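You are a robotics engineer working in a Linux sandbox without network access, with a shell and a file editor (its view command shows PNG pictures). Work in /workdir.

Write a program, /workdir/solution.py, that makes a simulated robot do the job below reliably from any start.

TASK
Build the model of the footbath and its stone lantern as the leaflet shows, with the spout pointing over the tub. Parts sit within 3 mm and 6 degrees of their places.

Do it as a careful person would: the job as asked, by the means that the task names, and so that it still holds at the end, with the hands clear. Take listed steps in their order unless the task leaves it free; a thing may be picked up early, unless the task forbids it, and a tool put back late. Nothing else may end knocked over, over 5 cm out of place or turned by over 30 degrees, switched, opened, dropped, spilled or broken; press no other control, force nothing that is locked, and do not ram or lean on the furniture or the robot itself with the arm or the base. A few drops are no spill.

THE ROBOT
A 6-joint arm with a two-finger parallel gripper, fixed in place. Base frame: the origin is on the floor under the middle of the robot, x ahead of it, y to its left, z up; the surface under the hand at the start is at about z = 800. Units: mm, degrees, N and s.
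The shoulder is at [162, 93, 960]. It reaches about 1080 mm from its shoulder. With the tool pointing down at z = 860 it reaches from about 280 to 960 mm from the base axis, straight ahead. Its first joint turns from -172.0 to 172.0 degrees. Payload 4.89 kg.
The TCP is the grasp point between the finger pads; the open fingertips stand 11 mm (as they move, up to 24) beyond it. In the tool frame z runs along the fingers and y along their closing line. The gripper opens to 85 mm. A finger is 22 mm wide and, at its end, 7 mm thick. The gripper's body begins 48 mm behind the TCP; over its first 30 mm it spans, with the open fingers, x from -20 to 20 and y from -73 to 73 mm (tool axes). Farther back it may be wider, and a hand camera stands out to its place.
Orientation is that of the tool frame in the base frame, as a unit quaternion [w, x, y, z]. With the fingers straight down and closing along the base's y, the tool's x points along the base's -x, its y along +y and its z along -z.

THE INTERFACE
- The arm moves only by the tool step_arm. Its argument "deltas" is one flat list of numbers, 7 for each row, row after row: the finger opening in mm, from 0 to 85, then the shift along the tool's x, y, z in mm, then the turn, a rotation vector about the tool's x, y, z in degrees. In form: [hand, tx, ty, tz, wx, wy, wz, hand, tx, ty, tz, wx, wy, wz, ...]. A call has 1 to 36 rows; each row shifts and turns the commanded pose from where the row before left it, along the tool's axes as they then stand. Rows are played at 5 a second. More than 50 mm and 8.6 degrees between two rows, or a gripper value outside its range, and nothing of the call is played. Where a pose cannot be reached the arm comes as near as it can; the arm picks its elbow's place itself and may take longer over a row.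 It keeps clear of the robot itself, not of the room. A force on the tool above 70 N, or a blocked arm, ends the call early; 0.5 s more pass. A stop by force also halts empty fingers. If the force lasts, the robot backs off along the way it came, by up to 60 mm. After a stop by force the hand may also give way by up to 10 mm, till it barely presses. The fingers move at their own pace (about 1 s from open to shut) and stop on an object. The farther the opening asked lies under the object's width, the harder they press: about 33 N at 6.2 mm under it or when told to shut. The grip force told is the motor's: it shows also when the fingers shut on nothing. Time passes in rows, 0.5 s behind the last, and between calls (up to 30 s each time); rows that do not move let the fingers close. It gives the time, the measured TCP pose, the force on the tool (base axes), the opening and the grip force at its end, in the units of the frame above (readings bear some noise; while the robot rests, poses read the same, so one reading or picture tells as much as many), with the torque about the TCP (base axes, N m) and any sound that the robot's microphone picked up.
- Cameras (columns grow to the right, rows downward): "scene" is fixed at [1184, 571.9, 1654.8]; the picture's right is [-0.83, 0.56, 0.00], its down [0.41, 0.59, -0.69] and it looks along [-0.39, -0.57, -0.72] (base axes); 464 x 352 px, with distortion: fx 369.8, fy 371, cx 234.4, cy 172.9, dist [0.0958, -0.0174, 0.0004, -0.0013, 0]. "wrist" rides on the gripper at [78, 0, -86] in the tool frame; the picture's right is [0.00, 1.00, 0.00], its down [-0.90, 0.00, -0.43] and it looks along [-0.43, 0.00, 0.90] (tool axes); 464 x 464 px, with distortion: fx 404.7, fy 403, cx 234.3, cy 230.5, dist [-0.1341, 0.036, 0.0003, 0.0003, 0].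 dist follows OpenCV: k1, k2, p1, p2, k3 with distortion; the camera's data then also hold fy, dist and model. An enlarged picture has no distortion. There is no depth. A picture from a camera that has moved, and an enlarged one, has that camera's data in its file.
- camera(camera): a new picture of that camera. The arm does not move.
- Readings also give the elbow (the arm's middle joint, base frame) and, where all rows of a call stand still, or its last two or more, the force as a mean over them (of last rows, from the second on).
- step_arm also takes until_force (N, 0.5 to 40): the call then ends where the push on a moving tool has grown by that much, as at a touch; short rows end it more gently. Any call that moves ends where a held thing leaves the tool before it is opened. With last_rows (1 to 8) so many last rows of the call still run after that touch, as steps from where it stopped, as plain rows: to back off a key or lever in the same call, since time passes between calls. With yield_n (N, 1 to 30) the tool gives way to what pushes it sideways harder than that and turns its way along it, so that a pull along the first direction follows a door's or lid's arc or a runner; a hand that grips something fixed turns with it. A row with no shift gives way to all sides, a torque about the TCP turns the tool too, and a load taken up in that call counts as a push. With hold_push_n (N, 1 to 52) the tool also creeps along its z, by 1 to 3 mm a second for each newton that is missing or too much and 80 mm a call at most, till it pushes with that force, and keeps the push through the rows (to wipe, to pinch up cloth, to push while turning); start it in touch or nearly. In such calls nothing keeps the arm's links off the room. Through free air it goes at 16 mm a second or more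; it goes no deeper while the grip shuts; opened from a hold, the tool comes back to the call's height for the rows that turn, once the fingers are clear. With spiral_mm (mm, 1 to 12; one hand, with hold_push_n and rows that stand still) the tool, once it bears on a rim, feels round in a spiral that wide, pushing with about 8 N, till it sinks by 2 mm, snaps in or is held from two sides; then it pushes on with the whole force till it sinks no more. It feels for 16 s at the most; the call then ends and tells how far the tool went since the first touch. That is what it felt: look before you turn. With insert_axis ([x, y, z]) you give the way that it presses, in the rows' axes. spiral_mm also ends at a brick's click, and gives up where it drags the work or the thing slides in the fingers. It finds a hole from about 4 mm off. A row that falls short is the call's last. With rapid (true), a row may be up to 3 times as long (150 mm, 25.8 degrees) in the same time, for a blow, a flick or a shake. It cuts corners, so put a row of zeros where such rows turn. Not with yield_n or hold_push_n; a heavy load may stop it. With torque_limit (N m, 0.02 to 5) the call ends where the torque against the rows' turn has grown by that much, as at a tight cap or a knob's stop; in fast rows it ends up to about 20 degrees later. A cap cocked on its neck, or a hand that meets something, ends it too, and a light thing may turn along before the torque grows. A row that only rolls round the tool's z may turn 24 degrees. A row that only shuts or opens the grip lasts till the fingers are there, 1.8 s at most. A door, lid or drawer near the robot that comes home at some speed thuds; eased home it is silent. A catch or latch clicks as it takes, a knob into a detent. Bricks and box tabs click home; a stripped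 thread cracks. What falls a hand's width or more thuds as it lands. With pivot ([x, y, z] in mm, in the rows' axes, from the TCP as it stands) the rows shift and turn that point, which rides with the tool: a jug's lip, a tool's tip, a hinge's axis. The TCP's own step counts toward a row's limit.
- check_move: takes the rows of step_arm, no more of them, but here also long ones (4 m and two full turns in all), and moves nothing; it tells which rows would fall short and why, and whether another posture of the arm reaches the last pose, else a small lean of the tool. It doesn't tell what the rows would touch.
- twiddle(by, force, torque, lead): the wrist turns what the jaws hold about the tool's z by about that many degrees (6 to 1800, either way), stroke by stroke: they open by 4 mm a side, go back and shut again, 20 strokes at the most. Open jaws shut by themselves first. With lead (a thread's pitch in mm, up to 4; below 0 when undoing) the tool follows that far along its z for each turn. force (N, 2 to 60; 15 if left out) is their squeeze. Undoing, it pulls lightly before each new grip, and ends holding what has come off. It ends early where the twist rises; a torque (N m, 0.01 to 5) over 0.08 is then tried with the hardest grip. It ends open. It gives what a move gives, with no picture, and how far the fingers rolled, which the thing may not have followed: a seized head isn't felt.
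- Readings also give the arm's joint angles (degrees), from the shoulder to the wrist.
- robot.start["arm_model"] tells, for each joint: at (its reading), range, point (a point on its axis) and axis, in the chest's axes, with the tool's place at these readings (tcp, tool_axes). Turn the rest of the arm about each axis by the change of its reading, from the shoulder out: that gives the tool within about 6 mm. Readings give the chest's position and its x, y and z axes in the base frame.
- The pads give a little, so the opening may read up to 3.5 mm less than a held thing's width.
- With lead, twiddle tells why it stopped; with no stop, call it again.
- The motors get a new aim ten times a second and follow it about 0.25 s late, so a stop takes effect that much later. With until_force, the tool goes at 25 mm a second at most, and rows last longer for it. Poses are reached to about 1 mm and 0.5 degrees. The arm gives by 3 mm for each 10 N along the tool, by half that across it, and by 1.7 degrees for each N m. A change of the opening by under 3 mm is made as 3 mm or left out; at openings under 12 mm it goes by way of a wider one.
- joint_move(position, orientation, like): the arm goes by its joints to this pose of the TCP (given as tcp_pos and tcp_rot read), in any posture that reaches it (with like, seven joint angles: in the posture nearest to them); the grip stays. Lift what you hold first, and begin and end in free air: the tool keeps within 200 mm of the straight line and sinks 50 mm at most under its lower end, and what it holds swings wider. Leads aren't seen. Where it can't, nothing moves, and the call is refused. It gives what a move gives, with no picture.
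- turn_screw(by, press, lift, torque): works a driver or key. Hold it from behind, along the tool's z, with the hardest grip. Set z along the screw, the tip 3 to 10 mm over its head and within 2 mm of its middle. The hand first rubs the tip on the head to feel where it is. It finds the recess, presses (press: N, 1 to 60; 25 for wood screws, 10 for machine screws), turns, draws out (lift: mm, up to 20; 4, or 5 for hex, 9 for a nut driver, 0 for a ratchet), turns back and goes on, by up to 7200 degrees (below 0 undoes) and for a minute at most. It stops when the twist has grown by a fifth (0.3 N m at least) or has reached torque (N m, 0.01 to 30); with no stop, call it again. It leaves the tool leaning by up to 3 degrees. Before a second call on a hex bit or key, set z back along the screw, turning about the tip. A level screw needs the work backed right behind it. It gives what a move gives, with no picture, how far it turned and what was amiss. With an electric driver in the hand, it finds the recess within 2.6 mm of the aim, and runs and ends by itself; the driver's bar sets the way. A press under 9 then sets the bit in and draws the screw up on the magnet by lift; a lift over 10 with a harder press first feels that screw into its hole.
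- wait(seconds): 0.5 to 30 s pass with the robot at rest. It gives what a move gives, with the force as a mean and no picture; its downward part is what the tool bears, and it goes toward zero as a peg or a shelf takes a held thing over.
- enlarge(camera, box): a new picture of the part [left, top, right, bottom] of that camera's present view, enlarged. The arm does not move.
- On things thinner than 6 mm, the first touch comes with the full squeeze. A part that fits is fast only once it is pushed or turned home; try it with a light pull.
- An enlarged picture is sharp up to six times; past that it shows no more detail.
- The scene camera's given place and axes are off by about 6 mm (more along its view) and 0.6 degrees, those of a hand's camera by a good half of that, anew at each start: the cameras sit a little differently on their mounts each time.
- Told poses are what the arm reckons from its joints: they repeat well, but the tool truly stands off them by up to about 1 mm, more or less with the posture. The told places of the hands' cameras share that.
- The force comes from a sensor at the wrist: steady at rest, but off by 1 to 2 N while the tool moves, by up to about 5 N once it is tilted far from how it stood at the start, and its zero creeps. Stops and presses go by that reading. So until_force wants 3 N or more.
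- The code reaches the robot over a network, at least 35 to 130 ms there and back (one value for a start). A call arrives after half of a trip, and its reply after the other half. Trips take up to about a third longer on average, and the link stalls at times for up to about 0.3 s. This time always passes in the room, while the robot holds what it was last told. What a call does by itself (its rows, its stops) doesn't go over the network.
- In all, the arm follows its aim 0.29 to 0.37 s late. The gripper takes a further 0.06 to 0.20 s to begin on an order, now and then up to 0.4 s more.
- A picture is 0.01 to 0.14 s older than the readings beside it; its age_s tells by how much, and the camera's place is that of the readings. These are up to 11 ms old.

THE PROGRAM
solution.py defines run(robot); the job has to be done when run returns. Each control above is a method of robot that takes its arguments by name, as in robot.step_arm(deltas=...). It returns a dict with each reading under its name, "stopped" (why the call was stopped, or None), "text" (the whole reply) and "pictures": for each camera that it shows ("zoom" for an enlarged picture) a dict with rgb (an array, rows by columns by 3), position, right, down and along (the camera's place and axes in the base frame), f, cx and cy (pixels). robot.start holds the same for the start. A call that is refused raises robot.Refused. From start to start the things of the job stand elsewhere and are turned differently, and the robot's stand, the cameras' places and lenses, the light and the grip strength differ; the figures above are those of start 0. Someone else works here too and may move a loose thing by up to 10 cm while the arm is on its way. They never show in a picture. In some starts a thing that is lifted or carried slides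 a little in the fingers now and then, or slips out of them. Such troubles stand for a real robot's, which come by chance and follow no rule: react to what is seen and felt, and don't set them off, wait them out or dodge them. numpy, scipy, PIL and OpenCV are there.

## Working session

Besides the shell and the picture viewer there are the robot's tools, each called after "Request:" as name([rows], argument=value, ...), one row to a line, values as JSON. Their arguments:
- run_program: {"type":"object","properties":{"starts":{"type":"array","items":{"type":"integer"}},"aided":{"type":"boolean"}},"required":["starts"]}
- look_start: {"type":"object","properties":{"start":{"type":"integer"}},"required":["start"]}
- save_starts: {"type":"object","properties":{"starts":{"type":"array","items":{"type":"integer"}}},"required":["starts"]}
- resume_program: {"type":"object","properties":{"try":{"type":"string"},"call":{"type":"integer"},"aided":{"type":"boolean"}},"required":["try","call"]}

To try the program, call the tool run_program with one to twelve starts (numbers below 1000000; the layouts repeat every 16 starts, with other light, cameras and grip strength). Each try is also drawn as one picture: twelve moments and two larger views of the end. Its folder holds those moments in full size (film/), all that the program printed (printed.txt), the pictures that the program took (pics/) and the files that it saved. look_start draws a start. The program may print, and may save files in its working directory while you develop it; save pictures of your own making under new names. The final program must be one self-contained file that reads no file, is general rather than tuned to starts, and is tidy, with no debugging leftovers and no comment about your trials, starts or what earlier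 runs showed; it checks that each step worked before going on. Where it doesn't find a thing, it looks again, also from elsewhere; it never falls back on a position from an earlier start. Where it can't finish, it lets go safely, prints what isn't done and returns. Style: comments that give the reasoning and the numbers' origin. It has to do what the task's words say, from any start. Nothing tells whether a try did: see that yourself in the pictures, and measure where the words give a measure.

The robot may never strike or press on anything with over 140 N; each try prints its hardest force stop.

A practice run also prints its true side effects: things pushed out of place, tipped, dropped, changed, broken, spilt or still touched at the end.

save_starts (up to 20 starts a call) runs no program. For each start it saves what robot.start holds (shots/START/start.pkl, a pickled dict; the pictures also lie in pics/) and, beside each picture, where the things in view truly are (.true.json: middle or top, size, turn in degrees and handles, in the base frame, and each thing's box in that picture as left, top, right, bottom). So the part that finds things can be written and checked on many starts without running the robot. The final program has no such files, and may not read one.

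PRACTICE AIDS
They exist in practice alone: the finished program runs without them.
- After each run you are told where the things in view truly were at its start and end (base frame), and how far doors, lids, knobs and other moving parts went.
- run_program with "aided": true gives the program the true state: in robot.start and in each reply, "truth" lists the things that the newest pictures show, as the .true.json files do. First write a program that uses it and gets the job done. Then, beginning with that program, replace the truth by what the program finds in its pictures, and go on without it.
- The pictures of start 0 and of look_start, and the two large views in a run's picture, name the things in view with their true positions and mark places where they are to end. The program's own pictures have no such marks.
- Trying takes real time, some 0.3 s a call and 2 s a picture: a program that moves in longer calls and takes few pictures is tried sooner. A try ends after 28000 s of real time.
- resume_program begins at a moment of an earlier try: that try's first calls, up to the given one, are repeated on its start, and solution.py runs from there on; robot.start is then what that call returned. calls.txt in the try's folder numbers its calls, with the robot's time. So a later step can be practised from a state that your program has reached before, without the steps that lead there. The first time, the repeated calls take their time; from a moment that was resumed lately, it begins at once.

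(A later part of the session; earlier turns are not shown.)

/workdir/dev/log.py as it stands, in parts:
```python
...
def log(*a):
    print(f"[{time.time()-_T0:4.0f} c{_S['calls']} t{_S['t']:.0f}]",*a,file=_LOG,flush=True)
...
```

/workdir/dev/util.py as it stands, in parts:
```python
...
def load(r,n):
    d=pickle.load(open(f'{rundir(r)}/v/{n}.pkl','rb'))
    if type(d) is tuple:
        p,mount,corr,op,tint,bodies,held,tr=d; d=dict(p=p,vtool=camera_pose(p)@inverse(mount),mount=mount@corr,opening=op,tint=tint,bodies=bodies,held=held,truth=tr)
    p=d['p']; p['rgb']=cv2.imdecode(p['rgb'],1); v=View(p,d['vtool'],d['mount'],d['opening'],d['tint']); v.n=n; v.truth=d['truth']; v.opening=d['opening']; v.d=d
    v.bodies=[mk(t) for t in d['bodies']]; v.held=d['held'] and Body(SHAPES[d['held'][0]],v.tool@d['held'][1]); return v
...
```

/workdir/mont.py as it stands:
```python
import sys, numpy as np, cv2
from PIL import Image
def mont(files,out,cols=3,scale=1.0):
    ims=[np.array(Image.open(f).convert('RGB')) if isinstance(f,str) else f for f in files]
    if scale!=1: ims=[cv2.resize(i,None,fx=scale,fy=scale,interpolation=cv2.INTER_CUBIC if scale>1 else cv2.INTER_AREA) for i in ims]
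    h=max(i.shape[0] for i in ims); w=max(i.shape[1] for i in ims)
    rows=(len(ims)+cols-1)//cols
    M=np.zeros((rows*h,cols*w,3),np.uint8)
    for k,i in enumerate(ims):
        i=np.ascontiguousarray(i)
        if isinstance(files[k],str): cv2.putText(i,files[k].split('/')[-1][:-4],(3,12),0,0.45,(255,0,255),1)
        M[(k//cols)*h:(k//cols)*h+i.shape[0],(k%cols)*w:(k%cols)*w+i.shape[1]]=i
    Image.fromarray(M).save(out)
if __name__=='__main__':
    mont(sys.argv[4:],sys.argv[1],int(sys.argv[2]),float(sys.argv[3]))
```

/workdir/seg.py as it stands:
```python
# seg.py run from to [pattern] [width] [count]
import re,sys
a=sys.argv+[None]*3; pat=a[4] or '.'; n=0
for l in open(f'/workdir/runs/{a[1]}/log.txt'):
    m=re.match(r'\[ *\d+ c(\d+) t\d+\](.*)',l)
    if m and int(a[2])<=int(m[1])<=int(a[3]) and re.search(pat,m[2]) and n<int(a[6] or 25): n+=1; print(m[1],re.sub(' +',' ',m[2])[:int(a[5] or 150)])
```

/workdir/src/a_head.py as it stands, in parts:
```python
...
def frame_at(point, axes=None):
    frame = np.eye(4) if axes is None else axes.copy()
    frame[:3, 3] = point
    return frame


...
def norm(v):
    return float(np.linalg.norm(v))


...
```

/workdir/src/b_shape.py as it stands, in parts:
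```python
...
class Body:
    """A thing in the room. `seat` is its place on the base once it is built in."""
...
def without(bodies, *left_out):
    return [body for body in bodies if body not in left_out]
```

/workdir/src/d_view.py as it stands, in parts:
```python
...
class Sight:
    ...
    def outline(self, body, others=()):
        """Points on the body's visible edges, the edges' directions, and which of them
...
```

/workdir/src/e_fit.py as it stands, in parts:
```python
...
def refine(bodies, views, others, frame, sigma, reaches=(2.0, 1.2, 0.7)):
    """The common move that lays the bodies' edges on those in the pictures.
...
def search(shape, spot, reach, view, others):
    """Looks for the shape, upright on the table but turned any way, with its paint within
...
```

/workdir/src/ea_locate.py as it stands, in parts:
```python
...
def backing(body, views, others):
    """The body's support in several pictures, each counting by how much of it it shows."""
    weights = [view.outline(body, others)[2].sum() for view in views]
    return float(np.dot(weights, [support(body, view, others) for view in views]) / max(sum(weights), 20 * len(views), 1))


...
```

Request:
resume_program(try="033_start141", call=191, aided=true)

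```text
start 141: the program ran to its end; ended at 390 s after 7 calls; force stops 0; side effects: none; picture: runs/035_start141/film.png
truly, at the start (base frame, mm): model tub middle [909.0, 115.0, 808.0], turned 86.0 degrees; model bench middle [897.0, -185.0, 813.0], turned -2.0 degrees; model bench middle [620.0, -41.0, 813.0], turned 106.0 degrees; model post middle [744.0, -435.0, 855.0], turned 92.0 degrees; model post middle [742.0, -385.0, 855.0], turned 92.0 degrees; model post middle [740.0, -335.0, 855.0], turned 92.0 degrees; model post middle [738.0, -285.0, 855.0], turned 92.0 degrees; bamboo spout middle [723.0, -524.0, 820.0], turned 120.0 degrees; short beam middle [816.0, 148.0, 805.0], turned 87.0 degrees; white gable middle [788.0, -408.0, 833.0], turned 92.0 degrees; short beam middle [870.0, -40.0, 805.0], turned -88.0 degrees; white gable middle [784.0, -308.0, 833.0], turned 92.0 degrees; long beam middle [772.0, 379.0, 805.0], turned 90.0 degrees; long beam middle [881.0, 360.0, 805.0], turned 55.0 degrees; long beam middle [805.0, 335.0, 805.0], turned 90.0 degrees; model roof middle [625.0, 343.0, 827.0], turned 100.0 degrees
truly, at the end (base frame, mm): model tub middle [725.0, -62.0, 820.0], turned 90.0 degrees; model bench middle [662.0, 118.0, 808.0], turned 0.0 degrees; model post middle [744.0, -435.0, 855.0], turned 92.0 degrees; model post middle [742.0, -385.0, 855.0], turned 92.0 degrees; model post middle [740.0, -335.0, 855.0], turned 92.0 degrees; model post middle [738.0, -285.0, 855.0], turned 92.0 degrees; bamboo spout middle [725.0, -102.0, 828.0], turned 90.0 degrees; short beam middle [816.0, 148.0, 805.0], turned 87.0 degrees; white gable middle [788.0, -408.0, 833.0], turned 92.0 degrees; short beam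 middle [870.0, -40.0, 805.0], turned -88.0 degrees; white gable middle [784.0, -308.0, 833.0], turned 92.0 degrees; long beam middle [772.0, 379.0, 805.0], turned 90.0 degrees; long beam middle [881.0, 360.0, 805.0], turned 55.0 degrees; long beam middle [805.0, 335.0, 805.0], turned 90.0 degrees; model roof middle [626.0, 340.0, 827.0], turned 100.0 degrees; steam vent middle [902.0, -352.0, 819.0], turned -39.0 degrees
```

View /workdir/runs/035_start141/peek.png

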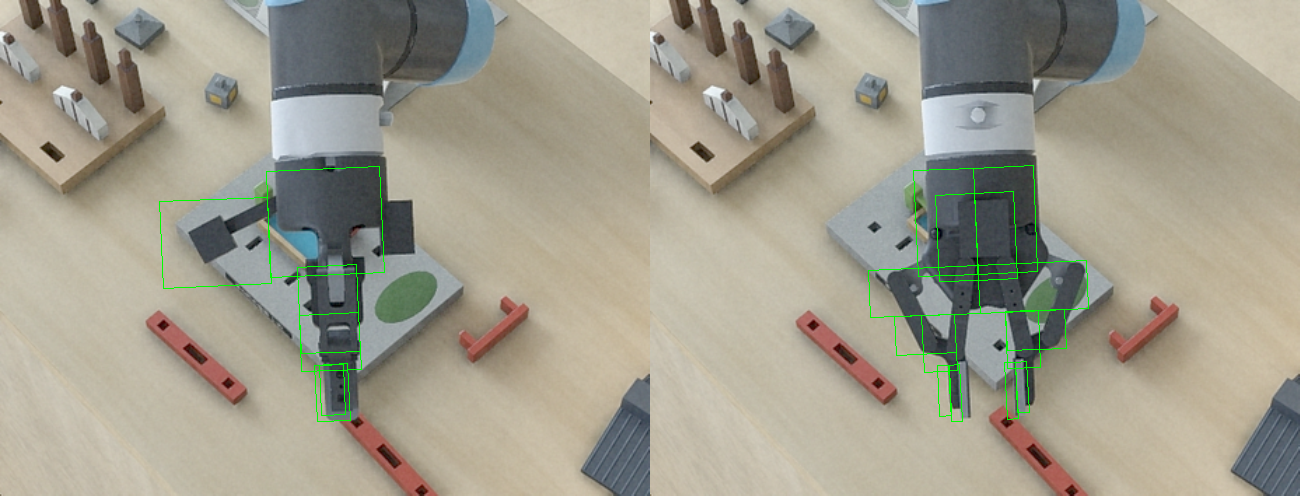

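```bash
cd /workdir && export OMP_NUM_THREADS=1 OPENBLAS_NUM_THREADS=1
cat > t25.py <<'EOF'
exec(open('dev/util.py').read())
r='033_start140'; last=None
for n in range(60,200):
    d=pickle.load(open(f'runs/{r}/v/{n}.pkl','rb'))
    for t in d['truth'] or []:
        if t['name']=='model bench' and t['centre'][0]>690 and (last is None or norm(np.array(last)-t['centre'])>1.5): last=t['centre']; print(n,d['calls'],t['centre'],t['tilt'])
EOF
python3 t25.py; python3 seg.py 033_start140 160 290 'DEVDROP|LOCATE|touch|took' 130 14;  python3 seg.py 033_start142 266 420 'DEVDROP|LOCATE|step_arm|EVENT' 170 14
```

```text
60 124 [709.0, -63.0, 873.0] 0
62 127 [709.0, -63.0, 834.0] 1
63 132 [708.0, -63.0, 825.0] 0
109 263 [705.0, -63.0, 826.0] 25
161  took; opening 14.0 held vs grip [ 0.25 0. -0.25 0. -0.36 0. ]
162  DEVDROP post [-168.07 -1.67 130.35]
175  LOCATE post [ 726. -230. 802.] [75, 76, 77, 78] 0.88 post [ 726.2 -229.2 807. ] yaw 92.3 tilt 90 TRUE off [ 0.8 -0.8 0. ] tilt 90
182  took; opening 14.0 held vs grip [ 1.27 0. 0.59 0. -0.31 -0. ]
189  step_arm 13 {'until_force': 4} -> stopped in row 5: touch tcp [ 632.7 -142.1 866.1] F [-5. -0.5 -1.2] op 14.0 
192  step_arm 6 {'until_force': 6} -> stopped in row 3: touch tcp [ 630.3 -143.8 857.3] F [-1.2 -0.5 -1.7] op 14.0 
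203  took; opening 14.0 held vs grip [ 0.48 0. 1.06 0. -0.13 0. ]
210  step_arm 13 {'until_force': 4} -> stopped in row 13: touch tcp [715.7 -4.3 879.7] F [ 0.1 0.5 -0.7] op 14.0 
221  took; opening 14.0 held vs grip [-0.29 0. 0.47 0. -0.35 0. ]
228  step_arm 13 {'until_force': 4} -> stopped in row 11: touch tcp [ 715.6 -119.3 879.5] F [ 0. 0.1 -0.1] op 14.0 
250  LOCATE short beam [837. -59. 802.] [103, 104, 105, 106] 0.98 short beam [836.3 -58.1 805.5] yaw 170.5 tilt 0 TRUE off [ 0.7 -0.9 
257  took; opening 16.1 held vs grip [0.13 0. 0.8 0. 0.24 0. ]
258  DEVDROP short beam [-20.82 -98.15 141.15]
271  LOCATE short beam [772. -98. 802.] [110, 111, 112, 113] 0.98 short beam [770.3 -97.6 816.1] yaw 130.3 tilt 16 TRUE off [ 0.7 -1.4
266  DEVDROP long beam [ 37.26 27.77 165.36]
267  EVENT Dropped('dev')
278  LOCATE long beam [ 749. -273. 818.] [116, 117, 118, 119] 0.48 long beam [ 770.4 -354.1 814.3] yaw -85.2 tilt 4 TRUE off [-151.4 280.1 47.7] tilt 30 (mine 4) 4.6s
286  LOCATE long beam [ 770. -354. 814.] [120, 121, 122, 123] 0.27 long beam [ 772.7 -357.8 816.7] yaw 97.1 tilt 104 TRUE off [-153.7 283.8 45.3] tilt 30 (mine 104) 3.1s
300  LOCATE long beam [ 717. -298. 818.] [127, 128, 129, 130] 0.42 long beam [ 770.4 -354.3 814.9] yaw -84.7 tilt 10 TRUE off [-151.4 280.3 47.1] tilt 30 (mine 10) 3.2s
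308  LOCATE long beam [ 770. -354. 815.] [131, 132, 133, 134] 0.30 long beam [ 772.4 -353.6 816.5] yaw -82.9 tilt 77 TRUE off [-153.4 279.6 45.5] tilt 30 (mine 77) 3.5s
318  LOCATE long beam [ 774. -377. 818.] [136, 137, 138, 139] 0.57 long beam [ 773.9 -351.8 812.6] yaw 98.8 tilt 9 TRUE off [-154.9 277.8 49.4] tilt 30 (mine 9) 3.2s
326  LOCATE long beam [ 774. -352. 813.] [140, 141, 142, 143] 0.26 long beam [ 767.8 -351.9 814.4] yaw 93.3 tilt 91 TRUE off [-148.8 277.9 47.6] tilt 30 (mine 91) 3.3s
334  LOCATE long beam [ 754. -315. 818.] [144, 145, 146, 147] 0.16 long beam [ 768.4 -361.1 813. ] yaw 95.3 tilt 93 TRUE off [-149.4 287.1 49. ] tilt 30 (mine 93) 4.3s
342  LOCATE long beam [ 602. -118. 818.] [148, 149, 150, 151] 0.93 long beam [618.9 -74.2 861.7] yaw 73.4 tilt 30 TRUE off [0.1 0.2 0.3] tilt 30 (mine 30) 4.0s
344  step_arm 8 {'until_force': 5} -> - tcp [625.5 18. 920.2] F [ 0.11 1.23 -0.79] op 0.0 
345  step_arm 7 {'until_force': 15} -> - tcp [619. -27.2 920.3] F [ 0.3 1.53 -0.86] op 0.0 
346  EVENT shove True long beam [618.9 -74.2 861.7] yaw 73.4 tilt 30
357  LOCATE long beam [605. -63. 818.] [153, 154, 155, 156] 0.11 long beam [622.5 -67.6 842.1] yaw 55.8 tilt 89 TRUE off [ -2.5 -13.4 17.9] tilt 28 (mine 89) 4.0s
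```

```bash
cd /workdir && export OMP_NUM_THREADS=1 OPENBLAS_NUM_THREADS=1; cat > t26.py <<'EOF'
exec(open('dev/util.py').read()); import re,os,collections
R=collections.defaultdict(list)
for d in sorted(glob.glob('runs/033_*')+glob.glob('runs/029_start13')):
    run=os.path.basename(d); k=0
    for l in open(d+'/log.txt'):
        m=re.search(r'LOCATE ([a-z ]+) \[(.*?)\] \[(.*?)\] (\S+)',l)
        if not m: continue
        ns=eval('['+m[3]+']'); spot=np.array(m[2].split(),float); B=pickle.load(open(f'{d}/v/{ns[0]}.pkl','rb'))['bodies'][0][1]
        if norm((spot-B[:3,3])[:2])>115 or k>4: continue
        k+=1; V=[load(run,n) for n in ns]; bodies=V[-1].bodies
        for b in bodies:
            if b.seat is None: continue
            o=without(bodies,b); mv=refine([b],V,o,frame_at(b.middle),(1,1,.3,.7,.7,1.5)); c=Body(b.shape,mv@b.pose)
            n=sum(v.outline(c,o)[2].sum() for v in V); R[b.shape.name].append((round(backing(c,V,o),2),int(n),run[9:],ns[0]))
for k,v in R.items(): print(k,len(v),*[f'{a}/{n}@{r}:{i}' for a,n,r,i in sorted(v)[:7]])
EOF
time python3 t26.py
```

```text
tub 30 0.0/0@133:226 0.0/0@139:261 0.0/0@140:190 0.0/0@141:339 0.0/0@141:344 0.0/1@139:256 0.0/1@139:271
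spout 30 0.0/0@139:250 0.0/0@139:256 0.0/0@139:271 0.0/0@140:190 0.0/0@141:333 0.0/0@141:339 0.0/0@141:344
bench 58 0.0/0@133:226 0.0/0@139:256 0.0/0@139:261 0.0/0@139:271 0.0/0@139:271 0.0/0@140:180 0.0/0@140:186
post 109 0.0/0@133:217 0.0/0@133:226 0.0/0@139:256 0.0/0@139:256 0.0/0@139:256 0.0/0@139:261 0.0/0@139:266
short beam 47 0.0/0@133:217 0.0/0@133:226 0.0/0@133:226 0.0/0@139:250 0.0/0@139:256 0.0/0@139:256 0.0/0@139:261
long beam 55 0.0/0@133:222 0.0/0@133:226 0.0/0@139:250 0.0/0@139:256 0.0/0@139:261 0.0/0@139:266 0.0/0@139:271
gable 36 0.0/0@133:217 0.0/0@133:222 0.0/0@133:222 0.0/0@133:226 0.0/0@133:226 0.0/0@140:186 0.0/0@140:190
roof 16 0.59/387@141:329 0.6/773@139:271 0.62/776@141:339 0.62/785@141:344 0.65/850@133:226 0.68/727@139:256 0.7/531@141:333
steam vent 13 0.45/51@141:329 0.62/261@141:339 0.68/272@141:344 0.7/261@139:256 0.72/250@139:271 0.87/148@139:266 0.88/206@139:261
stone pillar 9 0.0/0@139:256 0.09/8@139:271 0.16/22@141:344 0.18/16@141:339 0.28/38@139:266 0.28/41@139:261 0.4/48@141:333
light box 9 0.19/26@139:256 0.32/136@139:271 0.37/293@139:250 0.4/238@139:261 0.42/161@139:266 0.56/154@141:344 0.65/250@141:339
real	0m27.014s
user	0m26.382s
sys	0m0.303s
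```

```bash
cd /workdir && wc -l src/*.py && cat build.py
```

```text
    84 src/a_head.py
   352 src/b_shape.py
   253 src/c_arm.py
   242 src/d_view.py
   228 src/e_fit.py
   112 src/ea_locate.py
   113 src/f_grip.py
   253 src/g_shop.py
   326 src/h_hand.py
   175 src/i_build.py
  2138 total
import sys,glob
s=''.join(open(f).read() for f in sorted(glob.glob('/workdir/src/*.py')))
for d in sys.argv[1:]: s+='\n\n'+open(f'/workdir/dev/{d}.py').read()
open('/workdir/solution.py','w').write(s)
# undefined-name check
import symtable,builtins
top=symtable.symtable(s,'solution.py','exec'); known={x.get_name() for x in top.get_symbols() if x.is_assigned() or x.is_imported()}|set(dir(builtins))
def walk(t):
    for x in t.get_symbols():
        if x.is_global() and x.is_referenced() and x.get_name() not in known: print('UNDEFINED',x.get_name(),'in',t.get_name())
    for c in t.get_children(): walk(c)
walk(top); print('built',s.count('\n'),'lines')
```

```bash
cd /workdir && cat src/a_head.py src/b_shape.py
```

```text
"""Builds the footbath model and its stone lantern in the leaflet's order."""
import contextlib
import itertools
from collections import Counter
from functools import cached_property, lru_cache, partial

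import cv2
import numpy as np
from scipy import ndimage
from scipy.spatial import ConvexHull, cKDTree
from scipy.spatial.distance import cdist
from scipy.spatial.transform import Rotation

# ------------------------------------------------------------------ poses
# A pose is a 4 x 4 matrix. Lengths are in mm, angles in degrees.

X, Y, Z = np.eye(3)


def unit(v):
    v = np.asarray(v, float)
    return v / np.maximum(np.linalg.norm(v, axis=-1, keepdims=True), 1e-9)


def shift(x=0.0, y=0.0, z=0.0):
    pose = np.eye(4)
    pose[:3, 3] = x, y, z
    return pose


def turn(x=0.0, y=0.0, z=0.0):
    """The turn by this rotation vector."""
    pose = np.eye(4)
    pose[:3, :3] = cv2.Rodrigues(np.radians([x, y, z]))[0]
    return pose


def frame_at(point, axes=None):
    frame = np.eye(4) if axes is None else axes.copy()
    frame[:3, 3] = point
    return frame


def inverse(pose):
    out = np.eye(4)
    out[:3, :3] = pose[:3, :3].T
    out[:3, 3] = -pose[:3, 3] @ pose[:3, :3]
    return out


def carry(pose, points):
    return np.asarray(points, float) @ pose[:3, :3].T + pose[:3, 3]


def carry_each(poses, points):
    return points @ poses[:, :3, :3].transpose(0, 2, 1) + poses[:, None, :3, 3]


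def rotvec(pose):
    return Rotation.from_matrix(pose[:3, :3]).as_rotvec(degrees=True)


def heading(v):
    return float(np.degrees(np.arctan2(v[1], v[0])))


def angle(a, b):
    return float(np.degrees(np.arccos(np.clip(unit(a) @ unit(b), -1, 1))))


def norm(v):
    return float(np.linalg.norm(v))


def lengths(vectors):
    return np.linalg.norm(vectors, axis=-1)


def nudge(steps):
    """Six numbers (shift, then turn) as a pose, or rows of six as poses."""
    poses = np.tile(np.eye(4), (*steps.shape[:-1], 1, 1))
    poses[..., :3, 3] = steps[..., :3]
    poses[..., :3, :3] = Rotation.from_rotvec(steps[..., 3:], degrees=True).as_matrix()
    return poses


# ----------------------------------------------------------------- shapes

# The paints as ranges of log(red / green), log(blue / green) and log(brightness), each less
# the table's in the same picture, which cancels the camera's colour cast and exposure.
PAINTS = {
    "red": ((0.45, -0.2, -1.5), (1.3, 0.3, 0.1)),
    "brown": ((0.10, -0.15, -1.8), (0.36, 0.2, -0.55)),
    "slate": ((-0.34, 0.22, -1.5), (-0.12, 0.48, -0.42)),
    "stone": ((-0.26, 0.12, -1.3), (-0.06, 0.34, 0.0)),
    "white": ((-0.24, 0.13, -0.7), (-0.06, 0.34, 0.9)),
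    "water": ((-1.8, 0.2, -1.0), (-0.5, 0.7, 0.2)),
    "green": ((-0.8, -0.9, -1.3), (-0.16, -0.05, 0.1)),
    "yellow": ((-0.05, -1.0, -1.0), (0.25, -0.3, 0.4)),
}
GREYS = {"slate", "stone", "white", "plate"}        # shade turns one of these into another


def rect(z, length, width, x=0.0, y=0.0):
    return [(x + a * length / 2, y + b * width / 2, z)
            for a, b in ((-1, -1), (1, -1), (1, 1), (-1, 1))]


def circle(centre, u, v, count=12):
    a = np.linspace(0, 2 * np.pi, count, endpoint=False)[:, None]
    return centre + np.cos(a) * np.asarray(u) + np.sin(a) * np.asarray(v)


class Solid:
    """A convex body skinned over rings of corners. Its edges are rounded by
    `bevel`; on a `smooth` one they show only as its outline."""

    def __init__(self, paint, rings, bevel=0.0, smooth=False):
        rings = np.array(rings, float)
        levels, n = rings.shape[:2]
        self.paint, self.rings, self.bevel, self.smooth, self.marks = paint, rings, bevel, smooth, []
        self.corners = rings.reshape(-1, 3)
        loops = [list(range(n)), list(range((levels - 1) * n, levels * n))]
        loops += [[k * n + i, k * n + (i + 1) % n, (k + 1) * n + (i + 1) % n, (k + 1) * n + i]
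                  for k in range(levels - 1) for i in range(n)]
        self.faces, sides = [], {}
        for loop in loops:
            face = self.corners[loop]
            normal = unit(np.cross(face, np.roll(face, -1, 0)).sum(0))
            normal *= np.sign(normal @ (face[0] - self.corners.mean(0)))
            self.faces.append((face, normal))
            for pair in zip(loop, loop[1:] + loop[:1]):
                sides.setdefault(tuple(sorted(pair)), []).append(normal)
        self.edges = [(self.corners[i], self.corners[j], *two) for (i, j), two in sides.items()]
        self.normals = np.array([normal for _, normal in self.faces])
        self.offsets = np.array([normal @ face[0] for face, normal in self.faces])

    def outside(self, points):
        """About how far the points lie outside (below 0: inside)."""
        return (points @ self.normals.T - self.offsets).max(1)

    def hides(self, points, eye, grow):
        """Whether the solid, grown by so much, cuts each point's line of sight."""
        depth = points @ self.normals.T - self.offsets - grow
        slope = (eye - points) @ self.normals.T
        slope[np.abs(slope) < 1e-9] = 1e-9
        cut = -depth / slope
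        enter = np.where(slope < 0, cut, 0).max(1, initial=0)
        return enter < np.where(slope > 0, cut, 1).min(1, initial=1)


def block(paint, *levels, x=0.0, y=0.0, bevel=0.0):
    """An upright solid through rectangles, each given as (z, length, width)."""
    return Solid(paint, [rect(*level, x, y) for level in levels], bevel)


def prism(paint, outline, length, bevel=0.0):
    """An outline of (y, z) corners drawn out along x."""
    return Solid(paint, [[(x, y, z) for y, z in outline] for x in (-length / 2, length / 2)], bevel)


def spread(corners, spacing):
    """Points all over a convex face, its edges included."""
    corners = np.asarray(corners, float)
    u = unit(corners[1] - corners[0])
    v = np.cross(unit(np.cross(u, corners[2] - corners[1])), u)
    flat = (corners - corners[0]) @ np.stack([u, v], 1)
    axes = [np.arange(lo + spacing / 2, hi, spacing) for lo, hi in zip(flat.min(0), flat.max(0))]
    grid = np.stack(np.meshgrid(*axes), -1).reshape(-1, 2)
    for a, b in zip(flat, np.roll(flat, -1, 0)):
        grid = grid[(grid - a) @ [a[1] - b[1], b[0] - a[0]] > 0]
    rim = [np.linspace(a, b, int(norm(b - a) / spacing) + 1, endpoint=False)
           for a, b in zip(corners, np.roll(corners, -1, 0))]
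    return np.vstack(rim + [corners[0] + grid @ np.stack([u, v])])


class Shape:
    """A kind of thing, upright, with its origin under its middle.

    marks: (paint, corners, normal) of holes and painted patches.
    turns: into how many like positions a full turn about z brings it.
    flats: pairs of faces for the pads, as (axis across them, low corner, high corner).
    """

    def __init__(self, name, solids, marks=(), turns=1, flats=(), reversible=False):
        self.name, self.solids, self.turns, self.flats = name, solids, turns, flats
        self.marks = [(paint, np.array(corners, float), n) for paint, corners, n in marks]
        for solid in solids:
            solid.marks = [mark for mark in self.marks if solid.outside(mark[1]).max() < 0.5]
        self.paints = {solid.paint for solid in solids} | {mark[0] for mark in marks}
        self.corners = np.vstack([solid.corners for solid in solids])
        self.middle = middle_of(self.corners)
        self.painted = np.vstack([solid.corners for solid in solids if solid.paint in PAINTS]
                                 + [corners for paint, corners, _ in self.marks if paint in PAINTS] or [self.corners])
        self.paint_middle, self.paint_length = middle_of(self.painted), np.ptp(self.painted, axis=0).max()
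        self.radius = np.linalg.norm(self.corners - self.middle, axis=1).max()
        self.height = self.corners[:, 2].max()
        self.likes = [turn(z=360 * k / turns) for k in range(turns)]
        if reversible:
            self.likes += [like @ shift(z=self.height) @ turn(x=180) for like in self.likes]
        faces = [face for solid in solids for face, _ in solid.faces]
        self.skin = np.vstack([spread(face, max(3, self.radius / 30)) for face in faces])
        self.rough = thin_out(self.skin, max(8, self.radius / 14))
        self._sample_edges()

    def _sample_edges(self):
        edges = [(*edge, solid.bevel, solid.smooth) for solid in self.solids
                 for edge in solid.edges if edge[2] @ edge[3] < 0.999]
        edges += [(a, b, n, n, 0.0, False) for _, corners, n in self.marks
                  for a, b in zip(corners, np.roll(corners, -1, 0))]
        # Short edges are sampled more densely: they alone fix a beam along its length.
        samples = [(a + (b - a) * t, unit(b - a), *rest) for a, b, *rest in edges
                   for t in np.linspace(0, 1, int(norm(b - a) ** 0.65) + 3)[1:-1]]
        self.edge_points = [np.array(column) for column in zip(*samples)]

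    def outside(self, points):
        return np.min([solid.outside(points) for solid in self.solids], 0)

    def tilt(self, pose):
        """How far from upright it is at that pose."""
        return min(angle((pose @ like)[:3, 2], Z) for like in self.likes)

    def apart(self, pose, other):
        """How far its corners are from each other at the two poses, like positions counting as one."""
        return lengths(carry_each(pose @ np.array(self.likes), self.corners) - carry(other, self.corners)).max(1).min()

    @cached_property
    def girths(self):
        """How far it reaches from each of its axes."""
        return np.array([lengths(np.cross(self.corners - self.middle, axis)).max() for axis in (X, Y, Z)])

    def filling(self, paints):
        """Some points on its faces of these paints, a little way in from their outline."""
        points = [spread(0.85 * corners + 0.15 * corners.mean(0), 3) for paint, corners, _ in self.marks if paint in paints]
        for solid in self.solids:
            skin = np.vstack([spread(face, 3) for face, _ in solid.faces])
            points += [skin - 2 * unit(skin - solid.corners.mean(0))] * (solid.paint in paints)
        points = np.vstack(points)
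        # Each next one is the farthest from those before it, so the corners are among them.
        picks, apart = [], lengths(points - self.middle)
        for _ in range(60):
            picks.append(points[apart.argmax()])
            apart = np.minimum(apart, lengths(points - picks[-1]))
        return np.array(picks)

    @cached_property
    def balance(self):
        """About where the centre of mass is."""
        return np.average([solid.corners.mean(0) for solid in self.solids], 0,
                          [ConvexHull(solid.corners).volume for solid in self.solids])

    @cached_property
    def rests(self):
        """The ways in which it can lie on the table, upright first: on each face
        of its hull that has the centre of mass above it."""
        hull = ConvexHull(self.corners).equations
        rests = [shift(z=TABLE)]
        for plane in hull:
            up = -plane[:3]
            under = self.balance + up * (plane[:3] @ self.balance + plane[3])
            known = any(angle(up, like[:3, :3] @ rest[2, :3]) < 2 for rest in rests for like in self.likes)
            if not known and (hull[:, :3] @ under + hull[:, 3]).max() < 0.01:
                axis = unit(np.cross(up, Z)) if up[2] > -0.999 else X
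                rests.append(shift(z=TABLE - plane[3]) @ turn(*axis * angle(up, Z)))
        return rests

    def nearest_rest(self, pose):
        return max((rest @ like for rest in self.rests for like in self.likes), key=lambda rest: rest[2, :3] @ pose[2, :3])


def middle_of(points):
    return (points.min(0) + points.max(0)) / 2


def thin_out(points, cell):
    return points[np.unique(np.round(points / cell), axis=0, return_index=True)[1]]


def hole(z, length, width, x=0.0, y=0.0, normal=Z):
    return "hole", rect(z, length, width, x, y), normal


def patches(paint, y, x_range, z_range, turns):
    """A patch on the side at y, repeated round the z axis."""
    (x0, x1), (z0, z1) = x_range, z_range
    corners = [(x0, y, z0), (x1, y, z0), (x1, y, z1), (x0, y, z1)]
    ways = [turn(z=360 * k / turns) for k in range(turns)]
    return [(paint, carry(way, corners), way[:3, 1]) for way in ways]


def foot(paint, length, width, top=10.0, x=0.0, taper=3.5):
    """A chamfered tenon that points down."""
    return block(paint, (0, length - taper, width - taper), (2.5, length, width), (top, length, width), x=x)


def peg(paint, bottom, top, tip, chamfer):
    """A chamfered tenon that points up."""
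    return block(paint, (bottom, 8, 8), (top - chamfer, 8, 8), (top, tip, tip))


def beam(name, paint, length, mortises):
    marks = [hole(z, size, 8.6, x, normal=normal) for x, size in mortises
             for z, normal in ((0, -Z), (11, Z))]
    flats = [(axis, (-length / 2, -8, 0), (length / 2, 8, 11)) for axis in (1, 2)]
    return Shape(name, [block(paint, (0, length, 16), (11, length, 16))], marks, 2, flats, True)


# The kit's sizes, measured by fitting these shapes to enlarged pictures from several sides.
TABLE = 800.0
DECK = 18.0     # the base's upper face over the table
BASE = Shape(
    "base", [block("plate", (2, 230, 144), (DECK, 230, 144), x=22)],
    [hole(DECK, 9.4, 9.4, x, y) for x, y in ((-58, -42), (-58, 42), (58, -42), (58, 42), (-50, 0), (112, -44))]
    + [hole(DECK, 6.5, 16.5, x, y) for x in (-26, 26) for y in (-34, 34)]
    + [("plate", rect(DECK, 76.7, 40.9), Z),
       ("green", circle((110.3, 26, DECK + 0.2), 19.8 * X, 33.7 * Y, 24), Z)])
TUB = Shape(
    "tub", [block("wood", (0, 72.5, 36.5), (2.5, 76, 40), (17, 76, 40))],
    [("water", rect(17, 67, 31), Z)], 2,
    [(1, (-38, -20, 2.5), (38, 20, 17)), (0, (-38, -20, 2.5), (38, 20, 17))])
SPOUT = Shape(
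    "spout",
    [foot("green", 9, 9), block("green", (10, 14, 14), (40, 14, 14), bevel=2.5),
     Solid("green", [circle(centre, (0.72, 0, 2.91), 3 * Y) for centre in ((6, 0, 33.4), (23.3, 0, 29.1))],
           smooth=True)],
    flats=[(1, (-6, -7, 11), (6, 7, 39)), (0, (-7, -6, 11), (7, 6, 27))])
BENCH = Shape(
    "bench",
    [foot("red", 6, 15.8, 17, x, 2.6) for x in (-26, 26)] + [block("red", (17, 70, 15.8), (25, 70, 15.8), bevel=0.7)],
    turns=2, flats=[(axis, (-35, -8, 17), (35, 8, 25)) for axis in (1, 0)])
POST = Shape(
    "post",
    [foot("brown", 9, 9), block("brown", (10, 14, 14), (72, 14, 14), bevel=0.6), peg("brown", 72, 93.5, 4, 3)],
    turns=4, flats=[(axis, (-7, -7, 10), (7, 7, 72)) for axis in (0, 1)])
SHORT_BEAM = beam("short beam", "red", 114, ((-42, 8.6), (0, 24.4), (42, 8.6)))
LONG_BEAM = beam("long beam", "brown", 160, ((-58, 8.6), (58, 8.6)))
GABLE = Shape(
    "gable",
    [foot("brown", 24, 8), block("white", (10, 65, 12), (26.4, 65, 12), (41, 16, 12)), peg("brown", 41, 51, 4, 3)],
    [mark for x, top in ((-19, 32), (0, 41), (19, 32)) for mark in patches("brown", 6.2, (x - 2, x + 2), (10, top), 2)],
    2, [(1, (-16, -6, 10), (16, 6, 39)), (0, (-32.5, -6, 10), (32.5, 6, 26.4))])
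ROOF = Shape(
    "roof",
    [prism("slate", [(12 * s, 33), (66 * s, 0), (66 * s, 5), (12 * s, 36.5)], 168) for s in (-1, 1)]
    + [block("slate", (33, 172, 24), (52.5, 172, 24))],
    [hole(52.5, 24.6, 10.5)], 2, [(1, (-86, -12, 40), (86, 12, 52.5))])
VENT = Shape(
    "steam vent",
    [foot("brown", 24, 10), block("white", (10, 36, 22), (23, 36, 22)),
     prism("slate", [(-16, 23), (16, 23), (16, 31), (0, 38), (-16, 31)], 46, 0.7)],
    turns=2, flats=[(1, (-23, -16, 23), (23, 16, 31)), (0, (-23, -14, 23), (23, 14, 34))])
PILLAR = Shape(
    "stone pillar",
    [foot("stone", 9, 9), block("stone", (10, 16, 16), (38, 16, 16), bevel=1.6), peg("stone", 38, 45.5, 4.6, 2.4)],
    turns=4, flats=[(axis, (-8, -8, 11), (8, 8, 37)) for axis in (0, 1)])
LIGHT_BOX = Shape(
    "light box", [block("stone", (0, 24, 24), (20, 24, 24), bevel=1.0), peg("stone", 20, 27, 4.6, 2.4)],
    patches("yellow", 12.2, (-5.5, 5.5), (6, 16), 4) + [hole(0, 8.6, 8.6, normal=-Z)],
    4, [(axis, (-12, -12, 0), (12, 12, 20)) for axis in (0, 1)])
HAT = Shape(
    "stone hat",
    [block("stone", (0, 36, 36), (9, 36, 36), (18, 7, 7), bevel=0.6),
     Solid("stone", [circle(z * Z, r * X, r * Y) for z, r in ((17.5, 3.6), (20, 4.7), (22.4, 4.1), (27, 0.5))],
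           smooth=True)],
    [hole(0, 8.6, 8.6, normal=-Z)], 4, [(axis, (-18, -18, 0), (18, 18, 9)) for axis in (0, 1)])
RACK = Shape(
    "rack", [block("wood", (0, 190, 130), (18, 190, 130))],
    [hole(18, length, 10.5, x, -45) for x, length in ((-75, 10.5), (-25, 10.5), (60, 25.2))])
# The leaflet is an A3 sheet on a board that leans back by 30 degrees, with a foot behind it.
LEAFLET = Shape(
    "leaflet", [prism("white", [(0, 0), (4, 0), (153, 262), (149, 264)], 422),
                block("white", (0, 422, 188), (2, 422, 188), y=98)])
# The fully open pads in the tool's frame: dark rubber on bright plates, with rounded tips.
PADS = Shape(
    "pads", [block("pad", (-28, 22, 6.65), (8.3, 22, 6.65), (10.4, 18, 6.65), y=y) for y in (-46.18, 46.18)],
    [("pad", [(11.05, side * y, z) for y, z in ((44.4, -28), (49.5, -28), (49.5, 8.3), (44.4, 8.3))], X)
     for side in (-1, 1)])

RACKED = ([(POST, shift(x, 45, 8)) for x in (-75, -25, 25, 75)]
          + [(GABLE, shift(x, 0, 8)) for x in (-50, 50)])
# The posts shade the rack to their own colour, so the full rack is found by its edges alone.
FULL_RACK = Shape(
    "rack", RACK.solids + [Solid("wood", carry(pose, solid.rings), solid.bevel)
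                           for shape, pose in RACKED for solid in shape.solids], RACK.marks)

# The leaflet's steps 2 to 13: the part, its place on the base, and how deep its joint is.
# The tub goes in before the spout, whose pipe (its x axis) then points over it.
STEPS = (
    [(TUB, shift(0, 0, DECK - 6), 6), (SPOUT, shift(-50, 0, DECK - 10), 10)]
    + [(BENCH, shift(0, y, DECK - 6), 6) for y in (34, -34)]
    + [(POST, shift(x, y, DECK - 10), 10) for y in (42, -42) for x in (58, -58)]
    + [(SHORT_BEAM, shift(x, 0, DECK + 62) @ turn(z=90), 21.5) for x in (-58, 58)]
    + [(LONG_BEAM, shift(0, y, DECK + 73), 10.5) for y in (42, -42)]
    + [(GABLE, shift(x, 0, DECK + 63) @ turn(z=90), 10) for x in (58, -58)]
    + [(LONG_BEAM, shift(0, 0, DECK + 104), 10), (ROOF, shift(0, 0, DECK + 76), 6),
       (VENT, shift(0, 0, DECK + 118.5), 10), (PILLAR, shift(112, -44, DECK - 10), 10),
       (LIGHT_BOX, shift(112, -44, DECK + 28), 7.5), (HAT, shift(112, -44, DECK + 48), 7)])
KIT = [shape for shape, _, _ in STEPS]


class Body:
    """A thing in the room. `seat` is its place on the base once it is built in."""

    def __init__(self, shape, pose):
        self.shape, self.pose, self.seat = shape, pose, None

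    @property
    def middle(self):
        return carry(self.pose, self.shape.middle)

    @property
    def corners(self):
        return carry(self.pose, self.shape.corners)

    def settled(self):
        """The same resting on the table, if it is within 2.5 mm of that."""
        rest = self.shape.nearest_rest(self.pose)
        rest = turn(z=heading((self.pose @ inverse(rest))[:3, 0])) @ rest
        rest = shift(*(self.middle - carry(rest, self.shape.middle))[:2]) @ rest
        return Body(self.shape, rest) if self.shape.apart(rest, self.pose) < 2.5 else self

    def depth_in(self, others):
        """How far it reaches into the table or any of the others."""
        points = carry(self.pose, self.shape.skin)
        near = [other for other in others if norm(other.middle - self.middle) < other.shape.radius + self.shape.radius]
        return max([TABLE - points[:, 2].min()]
                   + [-other.shape.outside(carry(inverse(other.pose), points)).min() for other in near])

    def overhangs(self, points, margin=0.0):
        """Which points lie within its outline as seen from above."""
        sides = ConvexHull(self.corners[:, :2]).equations
        return (points[:, :2] @ sides[:, :2].T + sides[:, 2]).max(1) < margin


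def without(bodies, *left_out):
    return [body for body in bodies if body not in left_out]
```

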